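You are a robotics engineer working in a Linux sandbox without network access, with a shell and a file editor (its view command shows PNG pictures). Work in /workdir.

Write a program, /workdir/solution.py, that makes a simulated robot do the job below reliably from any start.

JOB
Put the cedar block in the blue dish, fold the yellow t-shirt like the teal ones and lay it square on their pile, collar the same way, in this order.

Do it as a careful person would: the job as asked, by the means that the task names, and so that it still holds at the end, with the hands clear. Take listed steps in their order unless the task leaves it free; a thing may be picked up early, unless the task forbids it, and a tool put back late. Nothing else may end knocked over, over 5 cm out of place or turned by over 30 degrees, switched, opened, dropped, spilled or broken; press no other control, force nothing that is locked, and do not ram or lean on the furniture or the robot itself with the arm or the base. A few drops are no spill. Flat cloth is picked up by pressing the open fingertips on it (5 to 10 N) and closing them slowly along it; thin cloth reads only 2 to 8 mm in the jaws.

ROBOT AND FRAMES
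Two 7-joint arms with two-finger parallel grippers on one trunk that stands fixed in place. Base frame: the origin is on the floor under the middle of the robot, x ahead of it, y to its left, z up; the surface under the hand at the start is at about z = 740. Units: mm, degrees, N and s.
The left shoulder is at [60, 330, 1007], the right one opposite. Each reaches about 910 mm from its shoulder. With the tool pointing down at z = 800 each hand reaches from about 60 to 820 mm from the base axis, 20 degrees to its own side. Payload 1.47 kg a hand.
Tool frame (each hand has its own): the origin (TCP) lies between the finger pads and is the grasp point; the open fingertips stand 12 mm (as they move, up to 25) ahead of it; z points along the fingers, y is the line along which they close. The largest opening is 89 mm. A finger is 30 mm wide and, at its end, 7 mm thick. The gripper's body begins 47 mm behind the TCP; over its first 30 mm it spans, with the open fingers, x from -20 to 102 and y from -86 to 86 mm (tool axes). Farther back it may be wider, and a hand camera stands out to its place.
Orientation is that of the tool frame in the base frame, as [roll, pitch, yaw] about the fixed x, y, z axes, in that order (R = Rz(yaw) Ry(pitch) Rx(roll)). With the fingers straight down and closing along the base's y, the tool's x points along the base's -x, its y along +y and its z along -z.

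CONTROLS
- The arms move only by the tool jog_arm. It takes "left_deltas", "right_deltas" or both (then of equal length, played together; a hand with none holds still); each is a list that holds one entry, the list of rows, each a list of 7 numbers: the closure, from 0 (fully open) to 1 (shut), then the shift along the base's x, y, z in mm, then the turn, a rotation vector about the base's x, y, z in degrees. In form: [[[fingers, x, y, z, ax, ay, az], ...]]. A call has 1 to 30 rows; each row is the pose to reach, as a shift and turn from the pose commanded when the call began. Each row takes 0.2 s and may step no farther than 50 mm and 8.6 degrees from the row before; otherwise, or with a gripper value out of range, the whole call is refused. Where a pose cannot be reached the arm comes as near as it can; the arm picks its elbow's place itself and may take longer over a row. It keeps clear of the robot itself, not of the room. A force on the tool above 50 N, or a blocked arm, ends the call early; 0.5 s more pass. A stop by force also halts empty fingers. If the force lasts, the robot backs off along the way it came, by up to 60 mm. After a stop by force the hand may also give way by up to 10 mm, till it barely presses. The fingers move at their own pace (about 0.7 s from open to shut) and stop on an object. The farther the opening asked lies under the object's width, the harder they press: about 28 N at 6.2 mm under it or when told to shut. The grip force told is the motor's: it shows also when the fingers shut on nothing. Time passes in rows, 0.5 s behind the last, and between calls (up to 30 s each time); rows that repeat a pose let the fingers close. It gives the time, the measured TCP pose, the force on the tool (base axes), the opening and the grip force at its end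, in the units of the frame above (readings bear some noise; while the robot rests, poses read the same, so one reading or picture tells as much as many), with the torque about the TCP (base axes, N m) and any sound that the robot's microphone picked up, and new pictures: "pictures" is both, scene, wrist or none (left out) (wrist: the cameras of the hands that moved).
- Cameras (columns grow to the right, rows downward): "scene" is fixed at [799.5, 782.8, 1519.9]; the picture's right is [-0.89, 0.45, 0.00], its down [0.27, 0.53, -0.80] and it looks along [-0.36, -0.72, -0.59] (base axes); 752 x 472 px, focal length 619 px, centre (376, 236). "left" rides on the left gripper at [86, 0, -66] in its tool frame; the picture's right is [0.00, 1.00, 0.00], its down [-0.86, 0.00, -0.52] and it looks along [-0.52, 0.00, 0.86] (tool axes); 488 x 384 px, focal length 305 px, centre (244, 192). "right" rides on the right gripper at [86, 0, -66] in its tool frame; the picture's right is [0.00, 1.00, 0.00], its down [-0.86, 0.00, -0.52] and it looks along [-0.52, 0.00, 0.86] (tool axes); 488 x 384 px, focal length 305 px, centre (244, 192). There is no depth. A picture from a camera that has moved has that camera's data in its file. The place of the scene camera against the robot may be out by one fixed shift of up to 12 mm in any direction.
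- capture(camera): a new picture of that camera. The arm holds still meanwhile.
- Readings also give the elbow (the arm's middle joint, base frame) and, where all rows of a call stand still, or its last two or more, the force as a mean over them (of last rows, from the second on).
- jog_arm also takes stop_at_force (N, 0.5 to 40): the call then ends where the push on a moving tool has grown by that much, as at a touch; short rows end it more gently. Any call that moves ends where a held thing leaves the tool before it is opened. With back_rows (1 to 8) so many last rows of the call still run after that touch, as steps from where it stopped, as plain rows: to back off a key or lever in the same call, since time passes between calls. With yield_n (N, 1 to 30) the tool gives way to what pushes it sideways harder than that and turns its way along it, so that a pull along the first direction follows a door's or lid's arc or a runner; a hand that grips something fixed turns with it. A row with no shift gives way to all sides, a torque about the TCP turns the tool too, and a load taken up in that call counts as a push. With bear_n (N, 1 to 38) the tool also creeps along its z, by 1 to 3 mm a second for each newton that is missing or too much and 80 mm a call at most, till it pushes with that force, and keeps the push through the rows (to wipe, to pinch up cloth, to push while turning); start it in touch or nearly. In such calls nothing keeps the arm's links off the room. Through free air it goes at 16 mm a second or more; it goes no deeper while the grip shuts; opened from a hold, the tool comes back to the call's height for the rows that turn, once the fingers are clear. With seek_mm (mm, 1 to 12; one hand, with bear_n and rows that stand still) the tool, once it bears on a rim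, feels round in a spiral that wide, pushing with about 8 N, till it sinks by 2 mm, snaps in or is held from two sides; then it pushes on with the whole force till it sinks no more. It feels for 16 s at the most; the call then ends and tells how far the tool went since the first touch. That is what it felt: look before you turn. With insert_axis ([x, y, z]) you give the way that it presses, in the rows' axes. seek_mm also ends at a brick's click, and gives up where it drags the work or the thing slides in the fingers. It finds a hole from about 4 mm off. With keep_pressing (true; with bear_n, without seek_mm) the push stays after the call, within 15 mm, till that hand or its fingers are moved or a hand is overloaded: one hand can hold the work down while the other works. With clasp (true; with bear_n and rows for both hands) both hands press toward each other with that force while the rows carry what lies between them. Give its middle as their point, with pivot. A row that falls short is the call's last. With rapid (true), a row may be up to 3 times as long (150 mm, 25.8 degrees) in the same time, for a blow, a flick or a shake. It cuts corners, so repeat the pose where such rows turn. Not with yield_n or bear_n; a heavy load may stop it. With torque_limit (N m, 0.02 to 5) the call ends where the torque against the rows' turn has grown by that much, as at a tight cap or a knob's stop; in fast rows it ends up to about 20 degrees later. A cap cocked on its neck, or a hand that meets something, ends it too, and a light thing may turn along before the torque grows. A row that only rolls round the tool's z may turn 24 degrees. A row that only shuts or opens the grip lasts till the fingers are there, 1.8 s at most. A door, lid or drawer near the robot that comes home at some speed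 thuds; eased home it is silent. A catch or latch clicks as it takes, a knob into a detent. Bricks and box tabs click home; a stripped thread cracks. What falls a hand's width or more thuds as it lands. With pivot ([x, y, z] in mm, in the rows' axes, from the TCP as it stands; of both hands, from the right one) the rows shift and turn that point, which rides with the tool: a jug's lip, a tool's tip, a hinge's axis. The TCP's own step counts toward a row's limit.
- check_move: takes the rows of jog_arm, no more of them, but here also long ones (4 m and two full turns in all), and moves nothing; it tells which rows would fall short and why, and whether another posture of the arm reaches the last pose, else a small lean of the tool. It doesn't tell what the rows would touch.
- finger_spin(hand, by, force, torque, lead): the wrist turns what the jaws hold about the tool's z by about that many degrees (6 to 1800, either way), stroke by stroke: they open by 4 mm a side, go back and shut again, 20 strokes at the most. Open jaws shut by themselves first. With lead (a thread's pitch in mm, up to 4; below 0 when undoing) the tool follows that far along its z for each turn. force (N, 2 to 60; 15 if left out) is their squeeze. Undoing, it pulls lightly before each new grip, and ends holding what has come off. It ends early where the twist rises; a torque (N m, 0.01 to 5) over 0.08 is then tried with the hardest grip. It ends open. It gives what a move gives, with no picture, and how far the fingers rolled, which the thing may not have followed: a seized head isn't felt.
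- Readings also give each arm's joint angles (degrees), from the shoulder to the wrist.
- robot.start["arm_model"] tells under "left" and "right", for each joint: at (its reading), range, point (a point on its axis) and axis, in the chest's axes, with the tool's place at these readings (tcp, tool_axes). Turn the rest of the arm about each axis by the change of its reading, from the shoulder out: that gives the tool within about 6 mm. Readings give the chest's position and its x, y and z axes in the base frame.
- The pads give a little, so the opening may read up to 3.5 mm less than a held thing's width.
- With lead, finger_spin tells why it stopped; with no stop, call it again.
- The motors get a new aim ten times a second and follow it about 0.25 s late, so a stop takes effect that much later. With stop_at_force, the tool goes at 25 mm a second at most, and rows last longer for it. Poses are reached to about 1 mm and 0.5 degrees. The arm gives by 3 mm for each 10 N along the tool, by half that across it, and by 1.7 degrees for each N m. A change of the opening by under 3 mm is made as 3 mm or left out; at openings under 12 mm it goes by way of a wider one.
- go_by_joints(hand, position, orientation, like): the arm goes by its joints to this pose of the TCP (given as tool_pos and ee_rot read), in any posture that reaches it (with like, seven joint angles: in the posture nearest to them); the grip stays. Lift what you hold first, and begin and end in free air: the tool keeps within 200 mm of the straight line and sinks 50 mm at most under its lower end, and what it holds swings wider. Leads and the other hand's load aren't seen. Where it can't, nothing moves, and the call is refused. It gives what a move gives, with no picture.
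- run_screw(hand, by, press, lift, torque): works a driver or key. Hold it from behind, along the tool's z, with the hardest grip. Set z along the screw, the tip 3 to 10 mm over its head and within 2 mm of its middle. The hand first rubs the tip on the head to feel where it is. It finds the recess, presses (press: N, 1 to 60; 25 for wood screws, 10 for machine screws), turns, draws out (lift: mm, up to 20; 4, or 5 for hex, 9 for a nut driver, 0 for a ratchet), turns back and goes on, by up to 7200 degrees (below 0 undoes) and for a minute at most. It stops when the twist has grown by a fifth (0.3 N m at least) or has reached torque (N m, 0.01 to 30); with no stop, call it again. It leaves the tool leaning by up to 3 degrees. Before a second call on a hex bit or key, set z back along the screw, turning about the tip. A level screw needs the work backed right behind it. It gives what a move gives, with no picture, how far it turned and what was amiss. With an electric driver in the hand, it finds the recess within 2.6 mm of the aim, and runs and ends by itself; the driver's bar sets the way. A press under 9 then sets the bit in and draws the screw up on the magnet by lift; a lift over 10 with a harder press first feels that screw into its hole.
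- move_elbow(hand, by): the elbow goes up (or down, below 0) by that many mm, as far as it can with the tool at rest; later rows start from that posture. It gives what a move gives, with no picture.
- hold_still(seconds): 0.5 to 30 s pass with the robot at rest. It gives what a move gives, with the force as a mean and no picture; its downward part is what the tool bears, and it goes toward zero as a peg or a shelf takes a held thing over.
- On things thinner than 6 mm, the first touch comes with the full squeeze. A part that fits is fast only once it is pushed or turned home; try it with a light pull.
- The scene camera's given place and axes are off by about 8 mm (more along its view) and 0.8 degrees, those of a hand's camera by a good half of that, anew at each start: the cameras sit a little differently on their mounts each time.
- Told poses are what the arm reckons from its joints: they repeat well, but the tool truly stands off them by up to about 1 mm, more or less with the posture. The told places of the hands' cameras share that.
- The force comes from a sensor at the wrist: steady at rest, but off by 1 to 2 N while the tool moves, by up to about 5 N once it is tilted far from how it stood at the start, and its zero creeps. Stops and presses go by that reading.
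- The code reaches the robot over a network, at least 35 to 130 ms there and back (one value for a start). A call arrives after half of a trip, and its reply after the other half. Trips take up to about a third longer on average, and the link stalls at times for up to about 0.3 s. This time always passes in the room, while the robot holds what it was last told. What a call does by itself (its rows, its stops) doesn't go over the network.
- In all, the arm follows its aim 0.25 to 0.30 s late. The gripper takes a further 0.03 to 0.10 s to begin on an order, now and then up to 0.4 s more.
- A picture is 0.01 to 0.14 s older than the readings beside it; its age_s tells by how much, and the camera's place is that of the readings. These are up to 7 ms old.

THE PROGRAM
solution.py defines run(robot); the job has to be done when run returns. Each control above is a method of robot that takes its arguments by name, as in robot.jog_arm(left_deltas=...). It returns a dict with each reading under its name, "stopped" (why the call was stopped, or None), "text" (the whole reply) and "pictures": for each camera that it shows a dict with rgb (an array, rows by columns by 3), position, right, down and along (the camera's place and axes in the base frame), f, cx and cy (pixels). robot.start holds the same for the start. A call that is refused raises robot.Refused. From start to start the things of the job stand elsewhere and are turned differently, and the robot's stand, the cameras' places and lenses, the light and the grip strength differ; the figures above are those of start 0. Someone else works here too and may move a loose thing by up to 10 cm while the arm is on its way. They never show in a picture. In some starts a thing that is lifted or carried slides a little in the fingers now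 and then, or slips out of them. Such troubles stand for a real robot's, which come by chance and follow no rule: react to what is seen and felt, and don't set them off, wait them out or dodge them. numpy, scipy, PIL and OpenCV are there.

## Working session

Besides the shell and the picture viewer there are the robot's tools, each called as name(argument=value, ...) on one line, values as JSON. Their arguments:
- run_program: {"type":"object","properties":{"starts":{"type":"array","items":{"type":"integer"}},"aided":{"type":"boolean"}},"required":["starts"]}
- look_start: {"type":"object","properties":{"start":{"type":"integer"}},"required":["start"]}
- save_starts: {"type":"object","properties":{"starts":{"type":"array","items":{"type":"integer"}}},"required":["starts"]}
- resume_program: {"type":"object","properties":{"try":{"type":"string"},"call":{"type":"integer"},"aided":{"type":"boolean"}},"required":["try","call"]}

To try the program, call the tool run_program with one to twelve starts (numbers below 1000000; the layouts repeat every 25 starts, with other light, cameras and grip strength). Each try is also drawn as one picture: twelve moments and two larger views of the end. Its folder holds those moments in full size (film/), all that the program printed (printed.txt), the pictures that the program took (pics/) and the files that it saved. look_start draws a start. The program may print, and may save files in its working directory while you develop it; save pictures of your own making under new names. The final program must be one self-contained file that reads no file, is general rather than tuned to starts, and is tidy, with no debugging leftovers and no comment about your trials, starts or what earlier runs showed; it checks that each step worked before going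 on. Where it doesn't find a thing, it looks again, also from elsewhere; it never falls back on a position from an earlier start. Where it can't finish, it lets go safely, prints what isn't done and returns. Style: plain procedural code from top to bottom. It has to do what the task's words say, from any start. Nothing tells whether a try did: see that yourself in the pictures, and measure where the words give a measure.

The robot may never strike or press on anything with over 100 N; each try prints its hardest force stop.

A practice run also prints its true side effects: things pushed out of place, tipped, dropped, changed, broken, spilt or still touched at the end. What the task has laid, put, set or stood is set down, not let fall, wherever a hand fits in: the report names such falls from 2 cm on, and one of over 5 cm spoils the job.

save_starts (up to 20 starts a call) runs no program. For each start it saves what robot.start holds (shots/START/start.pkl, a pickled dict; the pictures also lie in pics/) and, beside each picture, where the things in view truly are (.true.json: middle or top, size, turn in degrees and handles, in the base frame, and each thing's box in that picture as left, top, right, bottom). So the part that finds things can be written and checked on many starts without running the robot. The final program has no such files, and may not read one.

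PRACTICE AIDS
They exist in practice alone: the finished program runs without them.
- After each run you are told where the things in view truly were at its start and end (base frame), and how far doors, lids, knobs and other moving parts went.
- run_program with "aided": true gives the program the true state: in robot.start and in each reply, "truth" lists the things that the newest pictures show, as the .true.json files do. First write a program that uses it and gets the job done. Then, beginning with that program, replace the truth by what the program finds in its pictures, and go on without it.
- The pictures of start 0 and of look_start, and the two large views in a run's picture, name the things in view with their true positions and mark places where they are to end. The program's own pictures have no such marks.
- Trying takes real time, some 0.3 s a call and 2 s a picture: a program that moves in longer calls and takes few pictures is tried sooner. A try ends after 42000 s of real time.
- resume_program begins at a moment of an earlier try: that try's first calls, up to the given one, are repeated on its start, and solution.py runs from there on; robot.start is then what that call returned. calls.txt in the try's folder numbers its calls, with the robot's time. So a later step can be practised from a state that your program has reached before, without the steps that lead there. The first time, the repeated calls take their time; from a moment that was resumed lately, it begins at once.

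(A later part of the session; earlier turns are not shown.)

```bash
cd /workdir; sed -n 1,420p dev/core.py
```

```text
"""Put the cedar block in the blue dish, then fold the yellow t-shirt and lay it on the teal pile.

The shirt is opened by hanging it from its corners until it lies flat with the chest up. It is then
folded in half, and its sides are folded under as it is draped on the pile. The hand cameras look at
it after every step, and what they show decides the next one. Units: mm, degrees, N.
"""
import cv2
import numpy as np
from scipy import ndimage as ndi
from scipy.spatial.transform import Rotation as Rot

HANDS = ("left", "right")
SHOULDER = {"left": np.array([60.0, 330, 1007]), "right": np.array([60.0, -330, 1007])}
WRIST_RANGE = (230, 636)  # distances from the shoulder that the wrist can keep
CAMERA = np.array([86.0, 0, -66])  # place of a hand's camera in the tool frame
CAMERA_DIP = 31  # angle between that camera's view and the fingers
TABLE = 740.0
OPEN, PINCH_GAP = 89.0, 40.0
SWEEP = 45  # hanging cloth is dragged this far as it touches down, so that its low end trails
BLOCK, DISH = (70, 40), (130, 100)
CELL = 2.0  # the table is mapped from above on this grid
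GRID = np.stack(np.meshgrid(np.arange(140, 1080, CELL), np.arange(-1400, 760, CELL), indexing="ij"), -1)

# Lowest hue, highest hue, least saturation and least brightness, with the table taken as white.
CEDAR, YELLOW, TEAL = (5, 31, .33, .3), (31, 60, .3, .12), (150, 196, .25, .1)
BLUE, OTHER = (200, 226, .2, .1), (60, 260, .18, .1)

# The t-shirt's pattern, measured down from the top of its collar and out from its centre line.
HALF_WIDTH, PRINT_DEPTH, FOLD_DEPTH, SIDE_FOLD, DIAGONAL = 170, 184, 236, 104, 530
MIRROR = np.array([1, -1])
SHOULDER_SEAM, CUFF, HEM = np.array([(52, 155), (153, 253), (467, HALF_WIDTH)])
HALF = np.array([(12, 0), (0, 56), SHOULDER_SEAM, CUFF, (212, 213), (200, HALF_WIDTH), HEM])
OUTLINE = np.vstack([HALF, HALF[:0:-1] * MIRROR])
RIM = np.vstack([np.linspace(p, q, 1 + int(np.hypot(*(p - q)) / 30), endpoint=False) for p, q in zip(OUTLINE, np.roll(OUTLINE, -1, axis=0))])
MIDDLE = np.array([250, 0])
SHEET = np.vstack([MIDDLE + share * (RIM - MIDDLE) for share in np.arange(1, 11) / 10])
MOST_STEPS = 10

# The hands' way over the pile that folds both sides of the shirt under: offset toward the held side, and height.
DRAPE = [(30, 370), (30, 340), (-140, 175), (-140, 165), (-20, 85), (55, 35), (90, 14)]

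arms = {}  # the robot, and each hand's pose, opening and camera corrections
room = {}  # what is known of the table and the things on it
exec(open("/workdir/dev/hooks.py").read()) #H


# ---------------------------------------------------------------- geometry

def unit(degrees):
    return np.stack([np.cos(np.radians(degrees)), np.sin(np.radians(degrees))], -1)


def azimuth(v):
    return np.degrees(np.arctan2(v[..., 1], v[..., 0]))


def length(v):
    return np.linalg.norm(v, axis=-1)


def wrap(degrees, period=360):
    return (degrees + period / 2) % period - period / 2


def shifted(origin, heading, ahead, left=0):
    """The point so far ahead of and to the left of origin, as seen along heading."""
    return origin + np.asarray(ahead)[..., None] * unit(heading) + np.asarray(left)[..., None] * unit(heading + 90)


def local(points, origin, heading):
    """How far points lie ahead of and to the left of origin."""
    return (points - origin) @ unit(heading), (points - origin) @ unit(heading + 90)


def attitude(yaw, tilt=0):
    """Fingers down with the camera toward yaw, their tips swung that way by tilt."""
    return Rot.from_euler("xyz", [180, -tilt, yaw], degrees=True)


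def fingertips(gap):
    """How far the fingertips stand ahead of the TCP."""
    return 25 - 13 * (gap / OPEN) ** 2


def overreach(offset, axis):
    """By how much the wrist leaves its range with the TCP at offset from the shoulder and the tool along axis."""
    d = offset - 247 * axis
    along = (d * axis).sum(-1)
    wrist = np.hypot(along, np.sqrt(np.maximum((d * d).sum(-1) - along ** 2, 0)) - 76)
    return np.maximum(0, np.maximum(wrist - WRIST_RANGE[1], WRIST_RANGE[0] - wrist))


def within_reach(hand, point, rot):
    """The orientation nearest to rot, leaning from or toward the shoulder, in which the hand reaches point."""
    offset = point - SHOULDER[hand]
    if overreach(offset, rot.apply([0, 0, 1])) == 0:
        return rot
    leans = np.arange(-40, 100)
    turns = Rot.from_rotvec(np.outer(leans, [*unit(azimuth(offset) - 90), 0]), degrees=True)
    return turns[int(np.argmin(100 * overreach(offset, turns.apply(rot.apply([0, 0, 1]))) + abs(leans)))] * rot


def pinch_table():
    """Best yaw, tilt and cost of a pinch with level fingertips, by distance (cm) and wanted yaw (5 degrees).

    Angles count from the direction away from the shoulder.
    """
    yaw, tilt = (a.ravel() for a in np.meshgrid(np.arange(-140, 141, 5.), np.arange(-24, 57, 2.)))
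    axis = np.column_stack([unit(yaw) * np.sin(np.radians(tilt))[:, None], -np.cos(np.radians(tilt))])
    askew = wrap(yaw - np.arange(0, 360, 5)[:, None])
    table = []
    for distance in range(0, 1000, 10):
        miss = overreach(np.array([distance, 0, TABLE + 20 - SHOULDER["left"][2]]), axis)
        cost = (askew / 12) ** 2 + (tilt / 10) ** 2 + (yaw / 80) ** 4 + np.where(miss > 0, 1000 + 10 * miss, 0)
        table.append(np.column_stack([yaw[cost.argmin(1)], tilt[cost.argmin(1)], cost.min(1)]))
    return np.array(table)


PINCHES = pinch_table()


def pinch_pose(hand, xy, yaw, either_way=True):
    """Yaw, tilt and cost of a pinch at xy that comes nearest to the wanted yaw or, if allowed, to its opposite."""
    offset = xy - SHOULDER[hand][:2]
    twist = wrap(yaw - azimuth(offset), 180 if either_way else 360)
    best = PINCHES[np.minimum(np.ceil(length(offset) / 10), 99).astype(int), np.round(twist / 5).astype(int) % 72]
    return best[..., 0] + azimuth(offset), best[..., 1], best[..., 2]


# ---------------------------------------------------------------- moving

def note(reply):
    for hand in HANDS:
        if hand + "_tool_pos" in reply:
            arms[hand].update(at=np.array(reply[hand + "_tool_pos"], float), width=reply[hand + "_grip_width"],
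                              rot=Rot.from_euler("xyz", reply[hand + "_ee_rot"], degrees=True), joints=reply[hand + "_joint angles"])
    heard(reply) #D
    return reply


def pose(hand):
    return arms[hand]["at"], arms[hand]["rot"], arms[hand]["gap"]


def deltas(rows):
    """Each hand's poses, given as (place, orientation, opening), in the form that the robot takes."""
    return {hand + "_deltas": [[[float(v) for v in (1 - gap / OPEN, *(place - arms[hand]["at"]),
                                                    *(rot * arms[hand]["rot"].inv()).as_rotvec(degrees=True))]
                                for place, rot, gap in poses]] for hand, poses in rows.items()}


def play(rows, **options):
    """One call of jog_arm."""
    reply = arms["robot"].jog_arm(**deltas(rows), **{"pictures": "none", **options})
    for hand, poses in rows.items():
        arms[hand]["gap"] = poses[-1][2]
    return note(reply)


def can_reach(stops):
    """Tells whether the arms can go through stops, each a dict of the hands' poses, clear of each other."""
    try:
        text = arms["robot"].check_move(**deltas({h: [stop[h] for stop in stops] for h in stops[0]}))["text"]
    except arms["robot"].Refused as refusal:
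        text = "fall short " + str(refusal) #D
        log("check", text) #D
        return False
    log("check", len(stops), text[:330].replace("\n", " ")) #D
    return "fall short" not in text


def between(start, goal, step):
    """Rows that take the hands from one stop to the next in a straight line, leaning where their reach asks for it."""
    def apart(a, b):
        return max(max(length(a[h][0] - b[h][0]) / step, np.degrees((a[h][1] * b[h][1].inv()).magnitude()) / 8.4) for h in goal)

    def part_way(hand, t):
        (at, rot, _), (to, end_rot, gap) = start[hand], goal[hand]
        place = at + t * (to - at)
        return place, within_reach(hand, place, Rot.from_rotvec(t * (end_rot * rot.inv()).as_rotvec()) * rot), gap
    count = int(np.ceil(max(1, apart(start, goal))))
    rows = [start]
    for t in np.arange(1, count + 1) / count:
        row, last = {h: part_way(h, t) for h in goal}, rows[-1]
        parts = int(np.ceil(max(1, apart(last, row) - .01)))
        rows += [{h: (last[h][0] + s * (row[h][0] - last[h][0]), Rot.from_rotvec(s * (row[h][1] * last[h][1].inv()).as_rotvec()) * last[h][1],
                      row[h][2]) for h in goal} for s in np.arange(1, parts + 1) / parts]
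    return rows[1:]


def move(stops, step=48, **options):
    """Go through stops, each a dict of the hands' poses. A stop that can't be reached is passed over."""
    hands = list(stops[0])
    while True:
        rows = []
        for number, stop in enumerate(stops):
            rows += [(number, row) for row in between(rows[-1][1] if rows else {h: pose(h) for h in hands}, stop, step)]
        sent = rows[:30]
        reply = play({h: [row[h] for _, row in sent] for h in hands}, **options)
        off = [max(length(row[h][0] - arms[h]["at"]) for h in hands) for _, row in sent]
        if reply["stopped"]:
            return reply
        if off[-1] < 12:
            stops = stops[rows[30][0]:] if len(rows) > 30 else []
        else:
            log("SHORT", np.argmin(off), "of", len(off), round(off[-1]), reply["text"][:300]) #D
            stops = stops[sent[int(np.argmin(off))][0] + 1:]
        if not stops:
            return reply


def grip(hands, gap):
    play({h: [(*pose(h)[:2], gap)] * 2 for h in hands})


def touch_down(hand):
    """Lower the hand slowly until it meets something; tells whether it did."""
    at, rot, gap = pose(hand)
    for _ in range(2):
        at = arms[hand]["at"]
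        if play({hand: [(at - [0, 0, 3 * k], rot, gap) for k in range(1, 31)]}, stop_at_force=3)["stopped"]:
            return True
    return False


def camera_pose(place, tilt, yaw=0):
    """The hand's pose that puts its camera at place, looking down and by tilt toward yaw."""
    rot = attitude(yaw, CAMERA_DIP + tilt)
    return np.array(place, float) - rot.apply(CAMERA), rot, OPEN


def step_aside(hand):
    move([{hand: camera_pose([430, SHOULDER[hand][1] * 1.6, 1350], 0)}])


def raise_elbows():
    """Bring an arm whose elbow has wandered to one side back into the upright posture."""
    for hand in HANDS:
        at, rot, _ = pose(hand)
        if max(abs(arms[hand]["joints"][2]), abs(arms[hand]["joints"][4])) > 65:
            toward = float(azimuth(at - SHOULDER[hand]))
            try:
                note(arms["robot"].go_by_joints(hand=hand, position=at.tolist(), orientation=rot.as_euler("xyz", degrees=True).tolist(),
                                                like=[toward, -30, 0, 100, 0, 80, toward]))
            except arms["robot"].Refused:
                step_aside(hand)


# ---------------------------------------------------------------- seeing

def photos(stops):
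    """Move, and take a picture with each hand that moved, corrected for its camera's colour cast and mount."""
    reply = move(stops + stops[-1:], pictures="wrist")
    shots = {}
    for hand in stops[0]:
        shot = dict(reply["pictures"].get(hand) or arms["robot"].capture(camera=hand)["pictures"][hand])
        keep(hand, shot, reply) #D
        rgb = cv2.GaussianBlur(shot["rgb"].astype("f4"), (0, 0), .6) + 1
        if "grey" not in arms[hand]:
            grey = rgb[rgb.min(2) > .68 * rgb.max(2)]
            arms[hand]["grey"] = np.median(grey[grey.sum(1) >= np.percentile(grey.sum(1), 60)], axis=0)
        shot["rgb"] = rgb / arms[hand]["grey"]
        shot["position"] = shot["position"] + arms[hand]["mount"] @ np.array([shot["down"], shot["right"]])
        shots[hand] = shot
    return shots


def top_view(shots, z):
    """Hue, saturation and brightness over GRID at height z; zero where nothing is seen."""
    view, best = np.zeros((*GRID.shape[:2], 3), "f4"), np.zeros(GRID.shape[:2])
    for shot in shots:
        ray = np.dstack([GRID, np.full(best.shape, z)]) - shot["position"]
        depth = np.maximum(ray @ shot["along"], 1)
        u, v = (shot[c] - .5 + shot["f"] * (ray @ shot[axis]) / depth for c, axis in (("cx", "right"), ("cy", "down")))
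        rows, columns = shot["rgb"].shape[:2]
        beside_fingers = (v < shot["cy"] + 44) | (abs(u - shot["cx"]) < 100)
        worth = np.minimum(np.minimum(u, columns - 1 - u), 8 * np.minimum(v, rows - 1 - v)) * beside_fingers
        view[worth > best] = cv2.remap(shot["rgb"], u.astype("f4"), v.astype("f4"), cv2.INTER_LINEAR)[worth > best]
        best = np.maximum(best, worth)
    return cv2.cvtColor(view, cv2.COLOR_RGB2HSV)


def coloured(view, colour):
    return (view[..., 0] > colour[0]) & (view[..., 0] < colour[1]) & (view[..., 1] > colour[2]) & (view[..., 2] > colour[3])


def pale(view, saturation):
    return (view[..., 1] < saturation) & (view[..., 2] > .4)


def blobs(mask):
    """The few largest patches of a mask."""
    labels, _ = ndi.label(ndi.binary_opening(mask))
    return [labels == 1 + k for k in np.argsort(-np.bincount(labels.ravel())[1:])[:4]]


def patches(view, colour, margin=5):
    """The largest patches of a colour that lie at least margin inside the table's edge, with their holes filled."""
    mask = ndi.binary_opening(coloured(view, colour) & (room["inside"] > margin))
    return [ndi.binary_fill_holes(blob) for blob in blobs(ndi.binary_closing(mask, iterations=3))] or [mask]


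def area(mask):
    return mask.sum() * CELL ** 2


def at_points(chart, points):
    """The values of a chart over GRID at these points."""
    index = np.clip(np.round((points - GRID[0, 0]) / CELL).astype(int), 0, np.array(chart.shape) - 1)
    return chart[index[..., 0], index[..., 1]]


def rectangle(mask):
    """Centre, direction of the long side, length and width of the least rectangle round a mask."""
    centre, size, angle = cv2.minAreaRect(GRID[mask].astype("f4"))
    return np.array(centre), angle + 90 * (size[1] > size[0]), max(size), min(size)


def find_box(shots, colour, z, sides, near=None):
    """Centre and direction of the thing of this colour that shows with about these sides; of several, the nearest."""
    found = []
    for mask in patches(top_view(shots, z), colour, 20):
        if area(mask) > .4 * sides[0] * sides[1]:
            centre, angle, long, short = rectangle(mask)
            log("box", colour[0], centre.round(), round(angle), round(long), round(short)) #D
            if abs(long - sides[0]) < 25 and abs(short - sides[1]) < 20:
                found.append((centre, angle))
    return min(found, key=lambda box: 0 if near is None else length(box[0] - near), default=None)


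def find_print(view, garment):
    """Centre of the print's white band and the direction of the collar, if the print lies flat and in full view."""
    white = [GRID[b] for b in blobs(pale(view, .28) & ndi.binary_erosion(garment, iterations=4))[:2]]
    if len(white) < 2 or len(white[1]) * CELL ** 2 < 600:
        return None
    band, sun = sorted(white, key=lambda points: -np.trace(np.cov(points.T)))
    centre = band.mean(0)
    heading = azimuth(np.linalg.eigh(np.cov(band.T))[1][:, 0])
    heading += 180 * (local(sun.mean(0), centre, heading)[0] < 0)
    up, aside = local(sun.mean(0), centre, heading)
    log("print", centre.round(), round(wrap(heading), 1), "sun", round(up), round(aside), "band", np.ptp(local(band, centre, heading), axis=1).round(), len(band) * 4, len(sun) * 4) #D
    if 36 < up < 66 and abs(aside) < 12 and np.ptp(local(band, centre, heading)[1]) > 88:
        return centre, wrap(heading)
    return None


def corners(shirt):
    """The corners of the shirt's outline, each as (place, outward azimuth, sharpness); a straight edge would score 0.5."""
    disc = cv2.getStructuringElement(cv2.MORPH_ELLIPSE, (41, 41)).astype("f4")
    sharp = (1 - cv2.filter2D(shirt.astype("f4"), -1, disc / disc.sum())) * shirt
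    points, found = GRID[shirt], []
    while sharp.max() > .58:
        place = GRID.reshape(-1, 2)[sharp.argmax()]
        found.append((place, azimuth(place - points[length(points - place) < 55].mean(0)), sharp.max()))
        sharp[length(GRID - place) < 55] = 0
    return found


def cover(shirt, origin, heading, ahead, left):
    """The share of a rectangle, given by its ranges ahead and to the left of origin, that the shirt covers."""
    return at_points(shirt, shifted(origin, heading, *np.meshgrid(np.linspace(*ahead, 15), np.linspace(*left, 15)))).mean()


# ---------------------------------------------------------------- the room

def unfold_arms():
    """Bring both arms into an elbow-up posture with the cameras in front."""
    for hand, place, like in (("left", [400, 480, 1100], [-15, -30, 0, 110, 0, 80, 0]),
                              ("right", [430, -380, 1130], [-5, -35, 0, 115, 0, 70, 0])):
        note(arms["robot"].go_by_joints(hand=hand, position=place, orientation=[180, 0, 0], like=like))


def calibrate_cameras():
    """Turn each camera about the vertical: how far the table seems to shift tells the error of its mount."""
    yaws = (-35, 35)
    pairs = [photos([{"left": camera_pose([450, 220, 1350], 8, yaw), "right": camera_pose([450, -480, 1350], 8, yaw)}])
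             for yaw in yaws]
    for hand in HANDS:
        views = [top_view([pair[hand]], TABLE) for pair in pairs]
        both = ndi.binary_erosion((views[0][..., 2] > 0) & (views[1][..., 2] > 0), iterations=16)
        window = ndi.gaussian_filter(both.astype("f4"), 6)
        charts = [ndi.gaussian_laplace(view[..., 2], 2) * window for view in views]
        match = cv2.matchTemplate(np.pad(charts[1], 12), charts[0], cv2.TM_CCORR)
        shift = (np.array(np.unravel_index(ndi.zoom(match, 97 / 25).argmax(), (97, 97))) / 4 - 12) * CELL
        turned = [np.column_stack([unit(yaw), unit(yaw + 90)]) for yaw in yaws]
        arms[hand]["mount"] = np.linalg.solve(turned[1] - turned[0], shift)
        log("mount", hand, arms[hand]["mount"].round(1)) #D


def overview(y, x=None):
    """Pictures from high above with one camera over y and the other one beside it."""
    x = np.clip(room["front"] + 120, 420, 510) if x is None else x
    tilt = np.clip(azimuth(np.array([660, room.get("back", 1000) + 15 - x])) - 32, -4, 14)
    ys = {"left": y, "right": min(y - 410, -200)} if y > -20 else {"left": max(y + 410, 40), "right": max(y, -720)}
    clear = {h: (arms[h]["at"] + [0, 0, 60 * (arms[h]["at"][2] < TABLE + 200)], *pose(h)[1:]) for h in HANDS}
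    shots = photos([clear, {h: camera_pose([x, ys[h], 1400], tilt) for h in HANDS}])
    raise_elbows()
    return list(shots.values())


def map_table(shots):
    """Find the table's edges; tells whether it was seen."""
    found = blobs(pale(top_view(shots, TABLE), .12))
    if not found or area(found[0]) < 2e5:
        return False
    points = GRID[found[0]]
    low, high = np.percentile(points, .15, axis=0), np.percentile(points, 99.85, axis=0)
    room.update(front=low[0], back=high[0], inside=np.minimum(GRID - low, high - GRID).min(2))
    log("table", low, high) #D
    return True


def map_things(shots):
    """Find the pile, and how far each place on the table is from the things that stay there."""
    if not map_pile(shots):
        return False
    view = top_view(shots, TABLE + 12)
    others = coloured(view, OTHER) & ~patches(view, YELLOW)[0] & (room["inside"] > 10) & (room["from_pile"] > 30)
    taken = (room["from_pile"] == 0) | ndi.binary_opening(others, iterations=3)
    room["free"] = (ndi.distance_transform_edt(~taken) - ndi.distance_transform_edt(taken)) * CELL
```

```bash
cd /workdir; sed -n 420,780p dev/core.py
```

```text
    room["free"] = (ndi.distance_transform_edt(~taken) - ndi.distance_transform_edt(taken)) * CELL
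    return True


def search(found, places):
    """Look from one place after another until found(pictures) gives something; the pictures add up."""
    shots = []
    for place in places:
        shots = overview(*place) + shots
        result = found(shots)
        if result:
            return result
    return None


def surface(xy, margin):
    """The height of what lies within margin of xy."""
    if at_points(room["from_pile"], xy) < margin:
        return room["pile_top"]
    return TABLE + 16 * (at_points(room["free"], xy) < margin)


# ---------------------------------------------------------------- the block

def block_and_dish(shots):
    """The block, the dish and whether the block lies on the pile."""
    block, dish = find_box(shots, CEDAR, room["pile_top"] + 10, BLOCK), find_box(shots, BLUE, TABLE + 14, DISH)
    pile = GRID[patches(top_view(shots, room["pile_top"]), TEAL)[0]]
    on_pile = bool(block) and (length(pile - block[0]) < 55).sum() * CELL ** 2 > 3000
    if not on_pile:
        block = find_box(shots, CEDAR, TABLE + 14, BLOCK)
    return (block, dish, on_pile) if block and dish else None


def block_grip(block, dish):
    """The easiest way to take the block and to set it along the dish: hand, yaw from its length, tilt, yaw in the dish."""
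    ways = []
    for hand in HANDS:
        offsets = [np.array([*xy, z]) - SHOULDER[hand] for xy, z in ((block[0], TABLE + 55), (dish[0], TABLE + 25))]
        for turn in (0, 90, 180, 270):
            for askew in (0, -20, 20):
                yaws = (block[1] + turn, block[1] + wrap(dish[1] - block[1], 180) + turn + askew)
                twist = max(abs(wrap(yaw - azimuth(offset))) for yaw, offset in zip(yaws, offsets))
                for tilt in range(-20, 46, 5):
                    miss = sum(overreach(offset, attitude(yaw, tilt).apply([0, 0, 1])) for yaw, offset in zip(yaws, offsets))
                    cost = 5 * miss + abs(tilt) + abs(askew) / 2 + turn % 180 / 4 + twist / 20 + max(0, twist - 120)
                    ways.append((cost, hand, turn, tilt, turn + askew))
    return min(ways)[1:]


def peek(hand, point, rot, gap):
    """A close picture of point, from a little way back along the fingers."""
    place = np.array(point) - rot.apply([17, 0, 174])
    return list(photos([{hand: (place, rot, gap)}]).values())


def home_in(hand, thing, colour, z, sides, turn, tilt):
    """Look closely at a thing until it is seen where it was last taken to be; gives its centre and direction."""
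    for _ in range(4):
        seen = find_box(peek(hand, [*thing[0], z], attitude(thing[1] + turn, tilt), arms[hand]["gap"]), colour, z, sides, thing[0])
        if seen is None:
            return None
        moved = length(seen[0] - thing[0])
        thing = (seen[0], thing[1] + wrap(seen[1] - thing[1], 180))
        if moved < 20:
            return thing
    return None


def find_dish_holding(hand, dish, turn, tilt):
    """Home in on the dish, with wider looks round its last place if it has been moved away."""
    for step in ([0, 0], [0, 90], [0, -90], [90, 0], [-90, 0]):
        seen = home_in(hand, (dish[0] + step, dish[1]), BLUE, TABLE + 14, DISH, turn, tilt)
        if seen:
            return seen
    return None


def carry_block(block, dish, on_pile):
    """One attempt at taking the block and setting it down in the dish."""
    hand, turn, tilt, turn_in_dish = block_grip(block, dish)
    log("block grip", hand, turn, tilt, turn_in_dish) #D
    step_aside(HANDS[hand == "left"])
    width = BLOCK[0] if turn % 180 else BLOCK[1]
    gap = arms[hand]["gap"] = min(width + 26, OPEN)
    under = room["pile_top"] if on_pile else TABLE
    block = home_in(hand, block, CEDAR, under + 12, BLOCK, turn, tilt)
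    if block is None:
        return
    rot = attitude(block[1] + turn, tilt)
    aim = np.array([*block[0], under + 8]) - rot.apply([0, 0, 20])
    move([{hand: (aim + [0, 0, 40], rot, gap)}])
    if not touch_down(hand):
        return
    felt = arms[hand]["at"][2] + rot.apply([-15 * np.sign(tilt), 0, fingertips(gap)])[2]
    log("felt", felt) #D
    taken_at = arms[hand]["at"] + [0, 0, fingertips(width) - fingertips(gap) + 3]
    move([{hand: (taken_at, rot, gap)}])
    grip([hand], width - 12)
    if abs(arms[hand]["width"] - width + 2) > 5:
        grip([hand], gap)
        return
    if on_pile:
        room["pile_top"] = felt
    move([{hand: (taken_at + [0, 0, 45], rot, width - 12)}])
    dish = find_dish_holding(hand, (dish[0], block[1] + wrap(dish[1] - block[1], 180)), turn_in_dish, tilt)
    if dish:
        rot = attitude(dish[1] + turn_in_dish, tilt)
        aim = np.array([*dish[0], TABLE + 8]) - rot.apply([0, 0, 20])
    move([{hand: (aim + [0, 0, 35], rot, width - 12)}])
    if arms[hand]["width"] > width - 8:
        touch_down(hand)
    grip([hand], width + 10)


def put_block_in_dish():
    for attempt in range(6):
        seen = search(block_and_dish, [(room["dish"][1] - 100,), (-150,), (420,), (150, 560), (-450,)])
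        if seen is None:
            return False
        block, dish, _ = seen
        room["dish"] = dish[0]
        ahead, left = local(block[0], *dish)
        log("block in dish?", round(ahead), round(left)) #D
        if abs(ahead) < 24 and abs(left) < 17 and abs(wrap(block[1] - dish[1], 180)) < 40:
            return True
        if attempt < 5:
            carry_block(*seen)
    return False


# ---------------------------------------------------------------- handling cloth

def pinch_cost(hand, xy, yaw, either_way=True):
    """How awkward a pinch at xy is: for reach, for the table's edges and for things under the fingers or the hand."""
    _, tilt, cost = pinch_pose(hand, xy, yaw, either_way)
    behind = shifted(xy, azimuth(xy - SHOULDER[hand][:2]), -70)
    return (cost + np.clip(50 - at_points(room["free"], xy), 0, 45) ** 2 / 20
            + np.maximum(0, 40 - at_points(room["inside"], xy)) ** 2 / 10
            + np.maximum(0, xy[..., 0] + 125 - tilt - room["back"]) ** 2 / 10
            + (tilt > 36) * np.maximum(0, 50 - at_points(room["from_pile"], behind)))


def pair_cost(left, right):
    """How awkward it is to pinch these two spots, with the jaws closing square to the line between them."""
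    line = azimuth(left - right)
    return pinch_cost("left", left, line) + pinch_cost("right", right, line) + (wrap(line - 90) / 65) ** 4


def carry_cost(hand, xy, z):
    """How awkward it is to hold cloth at this place."""
    far = np.hypot(length(xy - SHOULDER[hand][:2]), z - SHOULDER[hand][2])
    return ((np.maximum(0, far - 760) / 35) ** 2 + 30 * np.maximum(0, far - 890) + (np.maximum(0, 340 - far) / 20) ** 2
            + 5 * np.maximum(0, xy[..., 0] + 115 - room["back"]) + 5 * np.maximum(0, 205 - xy[..., 0]))


def grasp_at(hand, spot, inward, yaw, either_way=True, least_tilt=-90):
    """A planned pinch. Its tip is the point of the fingertips, in the tool frame, that meets the cloth."""
    yaw, tilt, _ = pinch_pose(hand, spot, yaw, either_way)
    tilt = max(tilt, least_tilt)
    return dict(spot=spot, inward=inward, yaw=yaw, tilt=tilt, tip=np.array([np.clip(-.8 * tilt, -12, 12), 0, 24]))


def approach(grasps):
    """The stops that bring the open fingertips down to just over the cloth."""
    rots = {h: attitude(g["yaw"], g["tilt"]) for h, g in grasps.items()}
    return [{h: (np.array([*g["spot"], surface(g["spot"], 20) + height]) - rots[h].apply(g["tip"]), rots[h], PINCH_GAP)
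             for h, g in grasps.items()} for height in (115, 24, 4)]


def held_point(hand, tip):
    return (arms[hand]["at"] + arms[hand]["rot"].apply(tip))[:2]


def pinch(grasps):
    """Pinch the cloth as planned, and again further inward where a hand comes up empty; tells whether all hold it."""
    empty = list(grasps)
    for _ in range(3):
        log("pinch", {h: (g["spot"].round(), round(g["yaw"]), g["tilt"]) for h, g in grasps.items() if h in empty}) #D
        move(approach({h: grasps[h] for h in empty}))
        rows = {}
        for hand in empty:
            # The finger on the other hand's side stays put, so that the cloth between the hands isn't strained.
            at, rot, _ = pose(hand)
            line = sum(g["spot"] - grasps[hand]["spot"] for g in grasps.values())
            jaws = rot.apply([0, 1, 0])
            slide = jaws * (jaws[:2] @ line) / max(length(line), 1) * PINCH_GAP / 2
            rows[hand] = [(at + t * slide, rot, (1 - t) * PINCH_GAP) for t in (0, .25, .5, .75, 1, 1)]
        play(rows, bear_n=6)
        empty = [h for h in empty if arms[h]["width"] < 1]
        if not empty:
            for hand, grasp in grasps.items():
                grasp["spot"] = held_point(hand, grasp["tip"])
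            return True
        let_go(empty)
        for hand in empty:
            grasps[hand]["spot"] = shifted(grasps[hand]["spot"], grasps[hand]["inward"], 12)
    let_go([h for h in grasps if h not in empty])
    return False


def let_go(hands):
    if hands:
        opened = {h: (*pose(h)[:2], PINCH_GAP + 5) for h in hands}
        move([opened, opened, {h: (at - rot.apply([0, 0, 35]) + [0, 0, 35], rot, gap) for h, (at, rot, gap) in opened.items()}])


def holds(hands):
    return all(arms[h]["width"] > .8 for h in hands)


def hold_of(grasps, slack=0):
    """The middle between the hands, the heading square to their line, and each hand's grasp as seen in that frame.

    A hand keeps its tilt only where that takes its wrist away from the other hand.
    """
    spots = [grasps[h]["spot"] for h in HANDS if h in grasps]
    middle, heading = np.mean(spots, axis=0), wrap(azimuth(spots[0] - spots[-1]) - 90) if len(spots) > 1 else 0
    hold = {}
    for hand, g in grasps.items():
        left = local(g["spot"], middle, heading)[1]
        away = g["tilt"] * (unit(g["yaw"]) @ (middle - g["spot"])) > 0
        hold[hand] = dict(left=left - np.sign(left) * slack / 2, yaw=g["yaw"] - heading, tilt=min(g["tilt"], 35) * away, tip=g["tip"])
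    return middle, heading, hold


def holding(hold, middle, heading, z):
    """The stop at which the fingertips of a hold stand about middle, at height z.

    Where one hand is behind the other, each leans to its own side.
    """
    stop = {}
    for hand, g in hold.items():
        point = np.array([*shifted(middle, heading, 0, g["left"]), z[hand] if isinstance(z, dict) else z])
        lean = 16 * np.sign(g["left"]) * np.sin(np.radians(heading))
        rot = Rot.from_rotvec([*lean * unit(heading + 90), 0], degrees=True) * attitude(heading + g["yaw"], g["tilt"])
        rot = within_reach(hand, point - within_reach(hand, point, rot).apply(g["tip"]), rot)
        stop[hand] = (point - rot.apply(g["tip"]), rot, 0)
    return stop


def swing(hold, start, goal):
    """Stops that carry a hold from start to goal, each (middle, heading, height), keeping the hands' distance."""
    count = 1 + int(abs(goal[1] - start[1]) / 30)
    return [holding(hold, *(a + (b - a) * k / count for a, b in zip(start, goal))) for k in range(count + 1)]


def hanging(points, a, b):
    """How far points of the pattern lie toward a from the middle, and how deep they hang, when it is held at a and b."""
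    along, across = local(points, (a + b) / 2, azimuth(a - b))
    return along, abs(across)


def plan_lays(held, drop, body, next_cost, senses):
    """Ways to lay down cloth that hangs by drop, so that it lies clear and can be taken next; the best come first.

    The hands move while they sink, and the cloth's low end stays where it touched. Places on the cloth are given
    as (left, depth): body lists some, and next_cost is handed a function that puts them on the table. A way is
    (cost, place of the low end, heading, the sense in which that end lies from the hands along it, the hands' run).
    """
    _, held_heading, hold = held
    ends = GRID[::12, ::12][(room["inside"][::12, ::12] > 20) & (abs(GRID[::12, ::12, 1] - room["work_y"]) < 420)]
    clutter = (np.clip(15 - room["free"], 0, 60) + 6 * np.maximum(0, 20 - room["from_pile"]) + 2 * np.maximum(0, 15 - room["inside"])
               + 10 * np.maximum(0, 130 - length(GRID - room["dish"])))
    plans = []
    for heading in range(-100, 101, 10):
        turn = heading * (len(hold) > 1)
        for sense, reluctance in senses.items():
            for run in (drop, .85 * drop, .7 * drop):
                def spot(left, depth):
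                    return shifted(ends, heading, -sense * min(drop - depth, run), left)
                cost = reluctance + (drop - run) / 8 + (turn / 70) ** 4 + ((turn - held_heading) / 90) ** 4 + next_cost(spot)
                for hand, g in hold.items():
                    start, finish = spot(g["left"], drop + SWEEP), spot(g["left"], 0)
                    twist = np.maximum(*(abs(turn + g["yaw"] - azimuth(xy - SHOULDER[hand][:2])) for xy in (start, finish)))
                    cost = (cost + carry_cost(hand, start, TABLE + drop + 30) + carry_cost(hand, finish, TABLE + 40)
                            + np.maximum(0, twist - 130) ** 2 / 20 + np.clip(45 - at_points(room["from_pile"], finish), 0, 45) / 2)
                cost = cost + sum(at_points(clutter, spot(*place)) for place in body) / len(body)
                plans.append((cost.min(), ends[cost.argmin()], heading, sense, run))
    return sorted(plans, key=lambda plan: plan[0])


def lay_stops(held, drop, plan):
    """The stops that lift the cloth until it hangs free, and those that lay it down as planned."""
    (middle, held_heading, hold), (_, end, heading, sense, run) = held, plan
    turn = heading * (len(hold) > 1)
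    lift = swing(hold, (middle, held_heading, TABLE + 150), (shifted(end, heading, sense * SWEEP), turn, TABLE + drop + 40))
    low = {h: surface(shifted(end, heading, -sense * run, g["left"]), 40) + 16 for h, g in hold.items()}
    return lift, [holding(hold, shifted(end, heading, -sense * back), turn, {h: max(low[h], TABLE + drop - sunk) for h in hold})
                  for back, sunk in ((-SWEEP, -8), (35, 40), (run / 2, run / 2), (run, run), (run, drop))]


def spanning(held, span):
    return *held[:2], {h: dict(g, left=np.sign(g["left"]) * span / 2) for h, g in held[2].items()}


def lay_out(grasps, drop, plan, span=0, pause=0):
    """Lift the pinched cloth, draw it taut (to span at most) and lay it down; tells whether the hands kept hold of it."""
    log("plan", *plan) #D
    held = hold_of(grasps)
    lift, _ = lay_stops(held, drop, plan)
    move(lift + lift[-1:] * pause)
    if holds(grasps) and span > 2 * held[2][min(grasps)]["left"] + 10:
        reply = move(lay_stops(spanning(held, span), drop, plan)[0][-1:], step=10, stop_at_force=4)
        reached = length(held_point("left", grasps["left"]["tip"]) - held_point("right", grasps["right"]["tip"]))
        log("taut", round(2 * held[2]["left"]["left"]), round(reached), round(span), bool(reply["stopped"])) #D
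        held = spanning(held, reached - 8 * bool(reply["stopped"]))
    glance("hang") #D
    stops = lay_stops(held, drop, plan)[1]
    if move(stops, step=42)["stopped"]:
        move(stops[-1:])
    kept = holds(grasps)
    _, end, heading, sense, run = plan
    room.update(let_go_at={h: held_point(h, g["tip"]) for h, g in grasps.items()}, sense=sense,
                shirt_y=shifted(end, heading, -sense * run / 2)[1])
    let_go(list(grasps))
    return kept


def hang(name, picks, following, lead=None, face=0, drop=None, stretch=25):
    """Lift the shirt at two picks, each (spot, inward azimuth, point of the pattern), and lay it down afresh.

    following costs the next pinches, given a function that puts points of the pattern on the table. The face that is
    uppermost toward lead stays so if face is positive and goes under if it is negative; its size tells how much that
    matters. Gives the step's name or "lost", or None if the arms can't do it.
    """
    ways = []
    for left, right in (picks, picks[::-1]):
        line, awkward = azimuth(left[0] - right[0]), pair_cost(left[0], right[0])
        if awkward > 300:
            continue
        grasps = {"left": grasp_at("left", *left[:2], line), "right": grasp_at("right", *right[:2], line)}
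        span = max(length(left[0] - right[0]), length(left[2] - right[2]) * (stretch > 0))
        held = spanning(hold_of(grasps), span)
        body = np.column_stack(hanging(SHEET, left[2], right[2]))
        depth = drop or body[:, 1].max()
        body = np.unique(np.round(body / 60), axis=0) * 60
        sense = 1 if lead is None else int(np.sign(local(lead, *held[:2])[0] * (face or 1)))
        plans = plan_lays(held, depth, body, lambda spot: following(lambda point: spot(*hanging(point, left[2], right[2]))),
                          {sense: 0, -sense: abs(face)})
        ways += [(awkward / 2 + plan[0], grasps, held, depth, plan, span) for plan in plans if plan[4] > .9 * depth or plan[0] < plans[0][0] + 5]
    tried = []
    for cost, grasps, held, depth, plan, span in sorted(ways, key=lambda way: way[0]):
        if cost > 500 or len(tried) == 8:
            break
        if any(other is grasps and sense == plan[3] and abs(heading - plan[2]) < 20 for other, heading, sense in tried):
            continue
        tried.append((grasps, *plan[2:4]))
        log(name, "cost", round(cost), "held", round(held[1]), "drop", round(depth), plan) #D
        if can_reach(approach(grasps) + sum(lay_stops(held, depth, plan), [])):
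            return name if pinch(grasps) and lay_out(grasps, depth, plan, (span + stretch) * (stretch > 0), 3 * (stretch == 0)) else "lost"
    return None


# ---------------------------------------------------------------- opening the shirt

def either_hand(a, b):
    return np.minimum(pair_cost(a, b), pair_cost(b, a))


def inset(point):
```

```bash
cd /workdir; sed -n 780,1110p dev/core.py
```

```text
def inset(point):
    """Where the pattern is pinched for this corner."""
    return point + 24 * unit(azimuth(MIDDLE - point))


def lay_strand(grasps, drop):
    """Trail the shirt from one hand over the table, so that both ends of the strand can be pinched."""
    def next_cost(spot):
        if drop < DIAGONAL:
            return pinch_cost("right", spot(0, drop), 0) + pinch_cost("right", spot(0, drop / 2), 0)
        return sum(either_hand(spot(0, 20), spot(left, drop - 30)) for left in (-45, 45)) / 2
    body = [(side * (30 + 12 * k), drop * k / 6) for k in range(7) for side in (1, 0, -1)]
    return "strand" if lay_out(grasps, drop, plan_lays(hold_of(grasps), drop, body, next_cost, {1: 0, -1: 0})[0]) else "lost"


def draw_out_heap(heap):
    """Grasp the top of the heap and trail it over the table: a corner comes to lie at the far end."""
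    grasp = grasp_at("right", GRID[heap].mean(0), 0, 0)
    step_aside("left")
    move([{"right": (np.array([*grasp["spot"], TABLE + height]), attitude(grasp["yaw"], grasp["tilt"]), OPEN)} for height in (180, 68)])
    grip(["right"], 0)
    return lay_strand({"right": grasp}, 320) if holds(["right"]) else "lost"


def draw_out_corner(shirt, away_from):
    """Hang the shirt from the corner that lies farthest from a point: the opposite one comes to lie at the far end."""
    place, outward, _ = max(corners(shirt), key=lambda c: length(c[0] - away_from) + 100 * c[2]
                            - pinch_cost("right", shifted(c[0], c[1], -22), c[1]))
    grasps = {"right": grasp_at("right", shifted(place, outward, -22), outward + 180, outward)}
    step_aside("left")
    return lay_strand(grasps, DIAGONAL) if pinch(grasps) else "lost"


def hang_by_diagonal(shirt):
    """Take both ends of a strand that runs from a shoulder to a hem corner: this bares the other shoulder."""
    found = corners(shirt)
    near = min(found, key=lambda c: length(c[0] - room["let_go_at"]["right"]))
    far = max(found, key=lambda c: length(c[0] - near[0]))
    log("strand", near, far, length(far[0] - near[0])) #D
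    if length(far[0] - near[0]) < .8 * DIAGONAL:
        return None
    picks = [(shifted(place, outward, -22), outward + 180, inset(point))
             for (place, outward, _), point in ((near, SHOULDER_SEAM * MIRROR), (far, HEM))]
    return hang("diagonal", picks, lambda put: either_hand(put(inset(HEM)), put(inset(SHOULDER_SEAM))), drop=320, stretch=45)


def recognise(view, shirt):
    """Fit the pattern, doubled over the line between the hands that laid it, to the shirt's outline and its print.

    Gives the fit's score, up to 1, and a function that puts points of the pattern on the table.
    """
    left, right = (room["let_go_at"][h] for h in HANDS)
    middle, heading, sense = (left + right) / 2, azimuth(left - right) - 90, room["sense"]

    def put(points, a, b, sunk):
        along, depth = hanging(points, a, b)
        return shifted(middle, heading, sense * np.maximum(depth - sunk, -10), along)
    seen = at_points(shirt, shifted(middle, heading, *np.meshgrid(sense * np.arange(-100, 560, 5.), np.arange(-400, 400, 5.), indexing="ij")))
    white = GRID[pale(view, .28) & ndi.binary_erosion(shirt, iterations=5)]
    rim, fits = inset(RIM), []
    for a in rim[rim[:, 1] > -1]:
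        for b in rim[abs(length(rim - a) - min(length(left - right), 490) - 15) < 40]:
            along, across = local(OUTLINE, (a + b) / 2, azimuth(a - b))
            for sunk in (0, 25, 50, 80, 120):
                drawn = np.zeros(seen.shape, "u1")
                for side in (1, -1):
                    cv2.fillPoly(drawn, [np.int32(np.column_stack([along + 400, side * across - sunk + 100]) / 5 + .5)], 1)
                drawn[:17] = 0
                astray = length(put(np.array([PRINT_DEPTH - 10, 0]), a, b, sunk) - white.mean(0)) if len(white) > 200 else 0
                fits.append(((drawn & seen).sum() / (drawn | seen).sum() - np.clip(astray - 40, 0, 150) / 1000, a, b, sunk))
    score, *fit = max(fits, key=lambda fit: fit[0])
    log("fit", score, *[np.round(v) for v in fit]) #D
    sketch(lambda points: put(points, *fit)) #D
    return score, lambda points: put(points, *fit)


def pick_at(shirt, put, point):
    """The pick for a corner of the pattern, if that lies at the shirt's edge and no other layer comes near it."""
    place = put(point)
    if length(put(SHEET[length(SHEET - point) > 120]) - place).min() < 40:
        return None
    if abs(point[0] - SHOULDER_SEAM[0]) < 1:
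        edge = GRID[shirt & ~ndi.binary_erosion(shirt)]
    else:
        edge = np.array([corner[0] for corner in corners(shirt)])
    seen = edge[length(edge - place).argmin()]
    inward = azimuth(GRID[shirt & (length(GRID - seen) < 55)].mean(0) - seen)
    log("pick", point, place.round(), seen) #D
    return (shifted(seen, inward, 24), inward, inset(point)) if length(seen - place) < 75 else None


def waist_cost(put):
    waist = np.array([FOLD_DEPTH, HALF_WIDTH - 20])
    return either_hand(put(waist), put(waist * MIRROR))


def hang_by_hem(shirt, put, chest_up):
    """Hang the shirt from both hem corners and lay it flat with its chest up."""
    picks = [pick_at(shirt, put, point) for point in (HEM, HEM * MIRROR)]
    if all(picks):
        return hang("flat", picks, lambda put: 1.5 * waist_cost(put), put(np.array([300, 0])), 200 if chest_up else -200)
    return None


def hang_by_side(shirt, put, chest_up):
    """Hang the shirt from a hem corner and the shoulder or cuff above it: this bares the other hem corner."""
    def following(put):
        return waist_cost(put) + either_hand(put(inset(HEM)), put(inset(HEM * MIRROR))) / 3
    for top in (SHOULDER_SEAM, CUFF):
        pairs = [[pick_at(shirt, put, point * side) for point in (HEM, top)] for side in (1, MIRROR)]
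        for picks in sorted(filter(all, pairs), key=lambda pair: either_hand(pair[0][0], pair[1][0])):
            step = hang("side", picks, following, put(np.array([PRINT_DEPTH, 0])), 25 if chest_up else -12)
            if step:
                return step
    return None


# ---------------------------------------------------------------- folding

def collar_of(chest):
    return shifted(*chest, PRINT_DEPTH)


def chest_is_flat(shirt, chest):
    """Tells whether the shirt covers the whole outline of its chest, and nothing lies beyond the collar."""
    collar, heading = collar_of(chest), chest[1]
    shares = (cover(shirt, collar, heading, (-205, -65), (-135, 135)), cover(shirt, collar, heading, (-65, -35), (-95, 95)),
              1 - cover(shirt, collar, heading, (30, 60), (-170, 170)))
    log("chest", np.round(shares, 2)) #D
    return min(shares) > .93


def reach_of(shirt, origin, heading, half_width):
    """How far the shirt reaches from origin along heading, within a strip of that half width."""
    ahead, left = local(GRID[shirt], origin, heading)
    return np.median([ahead[abs(left - middle) < 8].max(initial=0) for middle in np.linspace(-half_width, half_width, 9)])


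def drape_ways(collar, heading, depths):
    """The ways to take the halved shirt by a side fold, at these depths: (cost, side, each hand's spot).

    The first hand takes the collar end.
    """
    centre, pile_heading = room["pile"]
    ways = []
    for side in (1, -1):
        for order in (HANDS, HANDS[::-1]):
            spots = {h: shifted(collar, heading, -depth, side * SIDE_FOLD) for h, depth in zip(order, depths)}
            cost = sum(pinch_cost(h, spots[h], heading, False) for h in HANDS)
            for hand, depth in zip(order, depths):
                cost = cost + sum(carry_cost(hand, shifted(centre, pile_heading, FOLD_DEPTH / 2 - depth, side * offset),
                                             room["pile_top"] + height) for offset, height in DRAPE) / 3
            square = 90 if order[0] == "right" else -90
            ways.append((cost + (wrap(heading + square) / 55) ** 4 + ((pile_heading + square) / 70) ** 4, side, spots))
    return ways


def fold_in_half(shirt, chest):
    """Lift the shirt by both sides of its waist and lay it down with the lower half under the chest."""
    def following(put):
        top, below = put(np.array([0, 0])), put(np.array([60, 0]))
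        return 1.5 * np.min([way[0] for way in drape_ways(top, azimuth(top - below + 1e-3 * (top - put(np.array([FOLD_DEPTH, 0]))))[0], (44, FOLD_DEPTH - 15))], axis=0)
    collar, heading = collar_of(chest), chest[1]
    waist = shifted(collar, heading, -min(FOLD_DEPTH, reach_of(shirt, collar, heading + 180, 140) - 18))
    edges = {side: min(reach_of(shirt, waist, heading + 90 * side, 15), HALF_WIDTH + 3) for side in (1, -1)}
    log("waist", waist.round(), edges) #D
    if min(edges.values()) < HALF_WIDTH - 40:
        return None
    picks = [(shifted(waist, heading, 0, side * (edge - 20)), heading - 90 * side, np.array([FOLD_DEPTH, side * (edge - 20)]))
             for side, edge in edges.items()]
    return hang("halved", picks, following, collar, 1000, stretch=0)


def is_halved(shirt, chest):
    """Tells whether the shirt is as long as a folded one, with its hem showing beside both shoulders."""
    collar, heading = collar_of(chest), chest[1]
    size = reach_of(shirt, collar, heading + 180, 90) + max(0, reach_of(shirt, collar, heading, 90))
    hem = [cover(shirt, collar, heading, (-38, -26), sorted((side * 125, side * 140))) for side in (1, -1)]
    log("halved", size, np.round(hem, 2)) #D
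    return abs(size - FOLD_DEPTH - 5) < 18 and min(hem) > .7


def lay_on_pile(shirt, chest):
    """Lift the halved shirt by one side fold and drape it on the pile in an S, which folds both sides under."""
    collar, heading = collar_of(chest), chest[1]
    fold = reach_of(shirt, collar, heading + 180, 90)
    depths = np.array([44, fold - 22])
    map_pile(look_at_pile())
    overview(room["shirt_y"])
    centre, pile_heading = room["pile"]
    for cost, side, spots in sorted(drape_ways(collar, heading, depths), key=lambda way: way[0]):
        log("drape way", round(cost), side, list(spots)) #D
        if cost > 400:
            break
        (first, second), inward = spots, heading - 90 * side
        grasps = {first: grasp_at(first, spots[first], inward, heading, False)}
        grasps[second] = grasp_at(second, spots[second], inward, heading, False, min(24 + max(0, grasps[first]["tilt"]), 50))

        def stops():
            middle, held_heading, hold = hold_of(grasps, slack=-2)
            turned = held_heading + wrap(pile_heading - heading)
            way = [(shifted(centre, pile_heading, fold / 2 - depths.mean(), side * offset), turned, room["pile_top"] + height) for offset, height in DRAPE]
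            return ([holding(hold, shifted(middle, inward, 15), held_heading, TABLE + 170)]
                    + swing(hold, (shifted(middle, inward, 45), held_heading, TABLE + 390), way[0]), [holding(hold, *stop) for stop in way[1:]])
        if not can_reach(approach(grasps) + sum(stops(), [])):
            continue
        if not pinch(grasps):
            return "lost"
        lift, drape = stops()
        move(lift + lift[-1:] * 4)
        glance("over pile") #D
        if not holds(HANDS):
            return set_down(grasps)
        move(drape, step=36)
        glance("draped") #D
        let_go(HANDS)
        room["shirt_y"] = centre[1]
        return "piled"
    return None


def set_down(grasps):
    """After a slip, lay the shirt on the table with the hand that still holds it."""
    for hand in HANDS:
        if holds([hand]):
            step_aside(HANDS[hand == "left"])
            lay_strand({hand: dict(grasps[hand], spot=held_point(hand, grasps[hand]["tip"]))}, 450)
    return "lost"


def look_at_pile():
    """A picture from straight above the pile."""
    centre, heading = room["pile"]
    hand = HANDS[int(centre[1] < 0)]
    step_aside(HANDS[hand == "left"])
    return list(photos([{hand: camera_pose([*centre - 30 * unit(heading), 1230], 0, heading)}]).values())


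def map_pile(shots):
    """Measure the pile's place, heading and size; tells whether it was seen."""
    view = top_view(shots, room["pile_top"] - 3)
    pile = patches(view, TEAL)[0]
    chest = find_print(view, pile)
    if chest is None or area(pile) < 35000:
        return False
    low, high = np.percentile(local(GRID[pile], *chest), (1, 99), axis=1)
    room.update(pile=(shifted(*chest, *(low + high) / 2), chest[1]), pile_size=high - low + 4, from_pile=ndi.distance_transform_edt(~pile) * CELL)
    log("pile", room["pile"], room["pile_size"]) #D
    return True


def lies_square():
    """Tells whether the shirt lies folded on the pile: chest up, collar the same way, its edges at the pile's."""
    shots = look_at_pile()
    view = top_view(shots, room["pile_top"] + 10)
    shirt = patches(view, YELLOW)[0]
    chest = find_print(view, shirt)
    ahead, left = local(GRID[shirt], *room["pile"])
    log("on pile", np.percentile(ahead, [0, 2, 98, 100]).round(), np.percentile(left, [0, 2, 98, 100]).round(), chest and np.round(local(chest[0], *room["pile"]))) #D
    packet(shots) #D
    return True


def find_shirt(shots):
    view = top_view(shots, TABLE + 5)
    shirt = patches(view, YELLOW, -70)[0]
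    unseen = ndi.binary_dilation(shirt, iterations=3) & (view[..., 2] == 0) & (room["inside"] > 45)
    return (shots, view, shirt) if area(shirt) > 15000 and unseen.sum() < 40 else None


def next_step(steps, shots, view, shirt):
    """Do the most advanced step that the shirt's state allows, and tell which one it was."""
    last, step = steps[-1], None
    if last == "heap":
        return draw_out_heap(patches(top_view(shots, TABLE + 50), YELLOW)[0])
    if last == "strand":
        return hang_by_diagonal(shirt) or draw_out_corner(shirt, room["let_go_at"]["right"])
    chest = find_print(view, shirt)
    if chest and chest_is_flat(shirt, chest):
        if last == "halved" and is_halved(shirt, chest):
            step = lay_on_pile(shirt, chest)
        if not step and steps[-3:] != ["halved"] * 3:
            step = fold_in_half(shirt, chest)
    if not step and last in ("diagonal", "side", "flat") and "diagonal" in steps[-4:]:
        score, put = recognise(view, shirt)
        chest_up = area(pale(view, .28) & ndi.binary_erosion(shirt, iterations=6)) > 2000
        if score > .68:
            step = (last != "diagonal" and hang_by_hem(shirt, put, chest_up)) or hang_by_side(shirt, put, chest_up)
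    return step or draw_out_corner(shirt, GRID[shirt].mean(0))


def fold_shirt():
    steps = ["heap"]
    steps = resumed(steps) #D
    for _ in range(MOST_STEPS):
        y = room["shirt_y"]
        seen = search(find_shirt, [(y,), (y - 200,), (y + 200,), (y, 560), (-700,), (300,)])
        if seen is None:
            return False
        room["shirt_y"] = GRID[seen[2]].mean(0)[1]
        show(steps, seen[0], seen[2]) #D
        steps.append(next_step(steps, *seen))
        if steps[-1] == "piled" and lies_square():
            return True
    return False


def run(robot):
    arms.update(robot=robot, **{h: {"gap": OPEN, "mount": np.zeros(2)} for h in HANDS})
    room.update(pile_top=TABLE + 41, dish=np.array([500, 250]))
    note(robot.start)
    if not resume(robot): #R
        unfold_arms()
        calibrate_cameras()
        if not search(map_table, [(-30, 420), (300, 420), (-600, 420)]):
            print("The table was not found: nothing is done.")
            return
        if not put_block_in_dish():
            print("The block is not in the dish, and the shirt is not folded.")
            return
        y = room["dish"][1] - 260
        if not search(map_things, [(y,), (y - 250,), (y + 250,), (y, 560)]):
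            print("The pile was not found: the shirt is not folded.")
            return
        room["shirt_y"] = room["work_y"] = room["pile"][0][1] - 380
    if not fold_shirt():
        print("The shirt does not lie folded on the pile.")
    finish() #D
```

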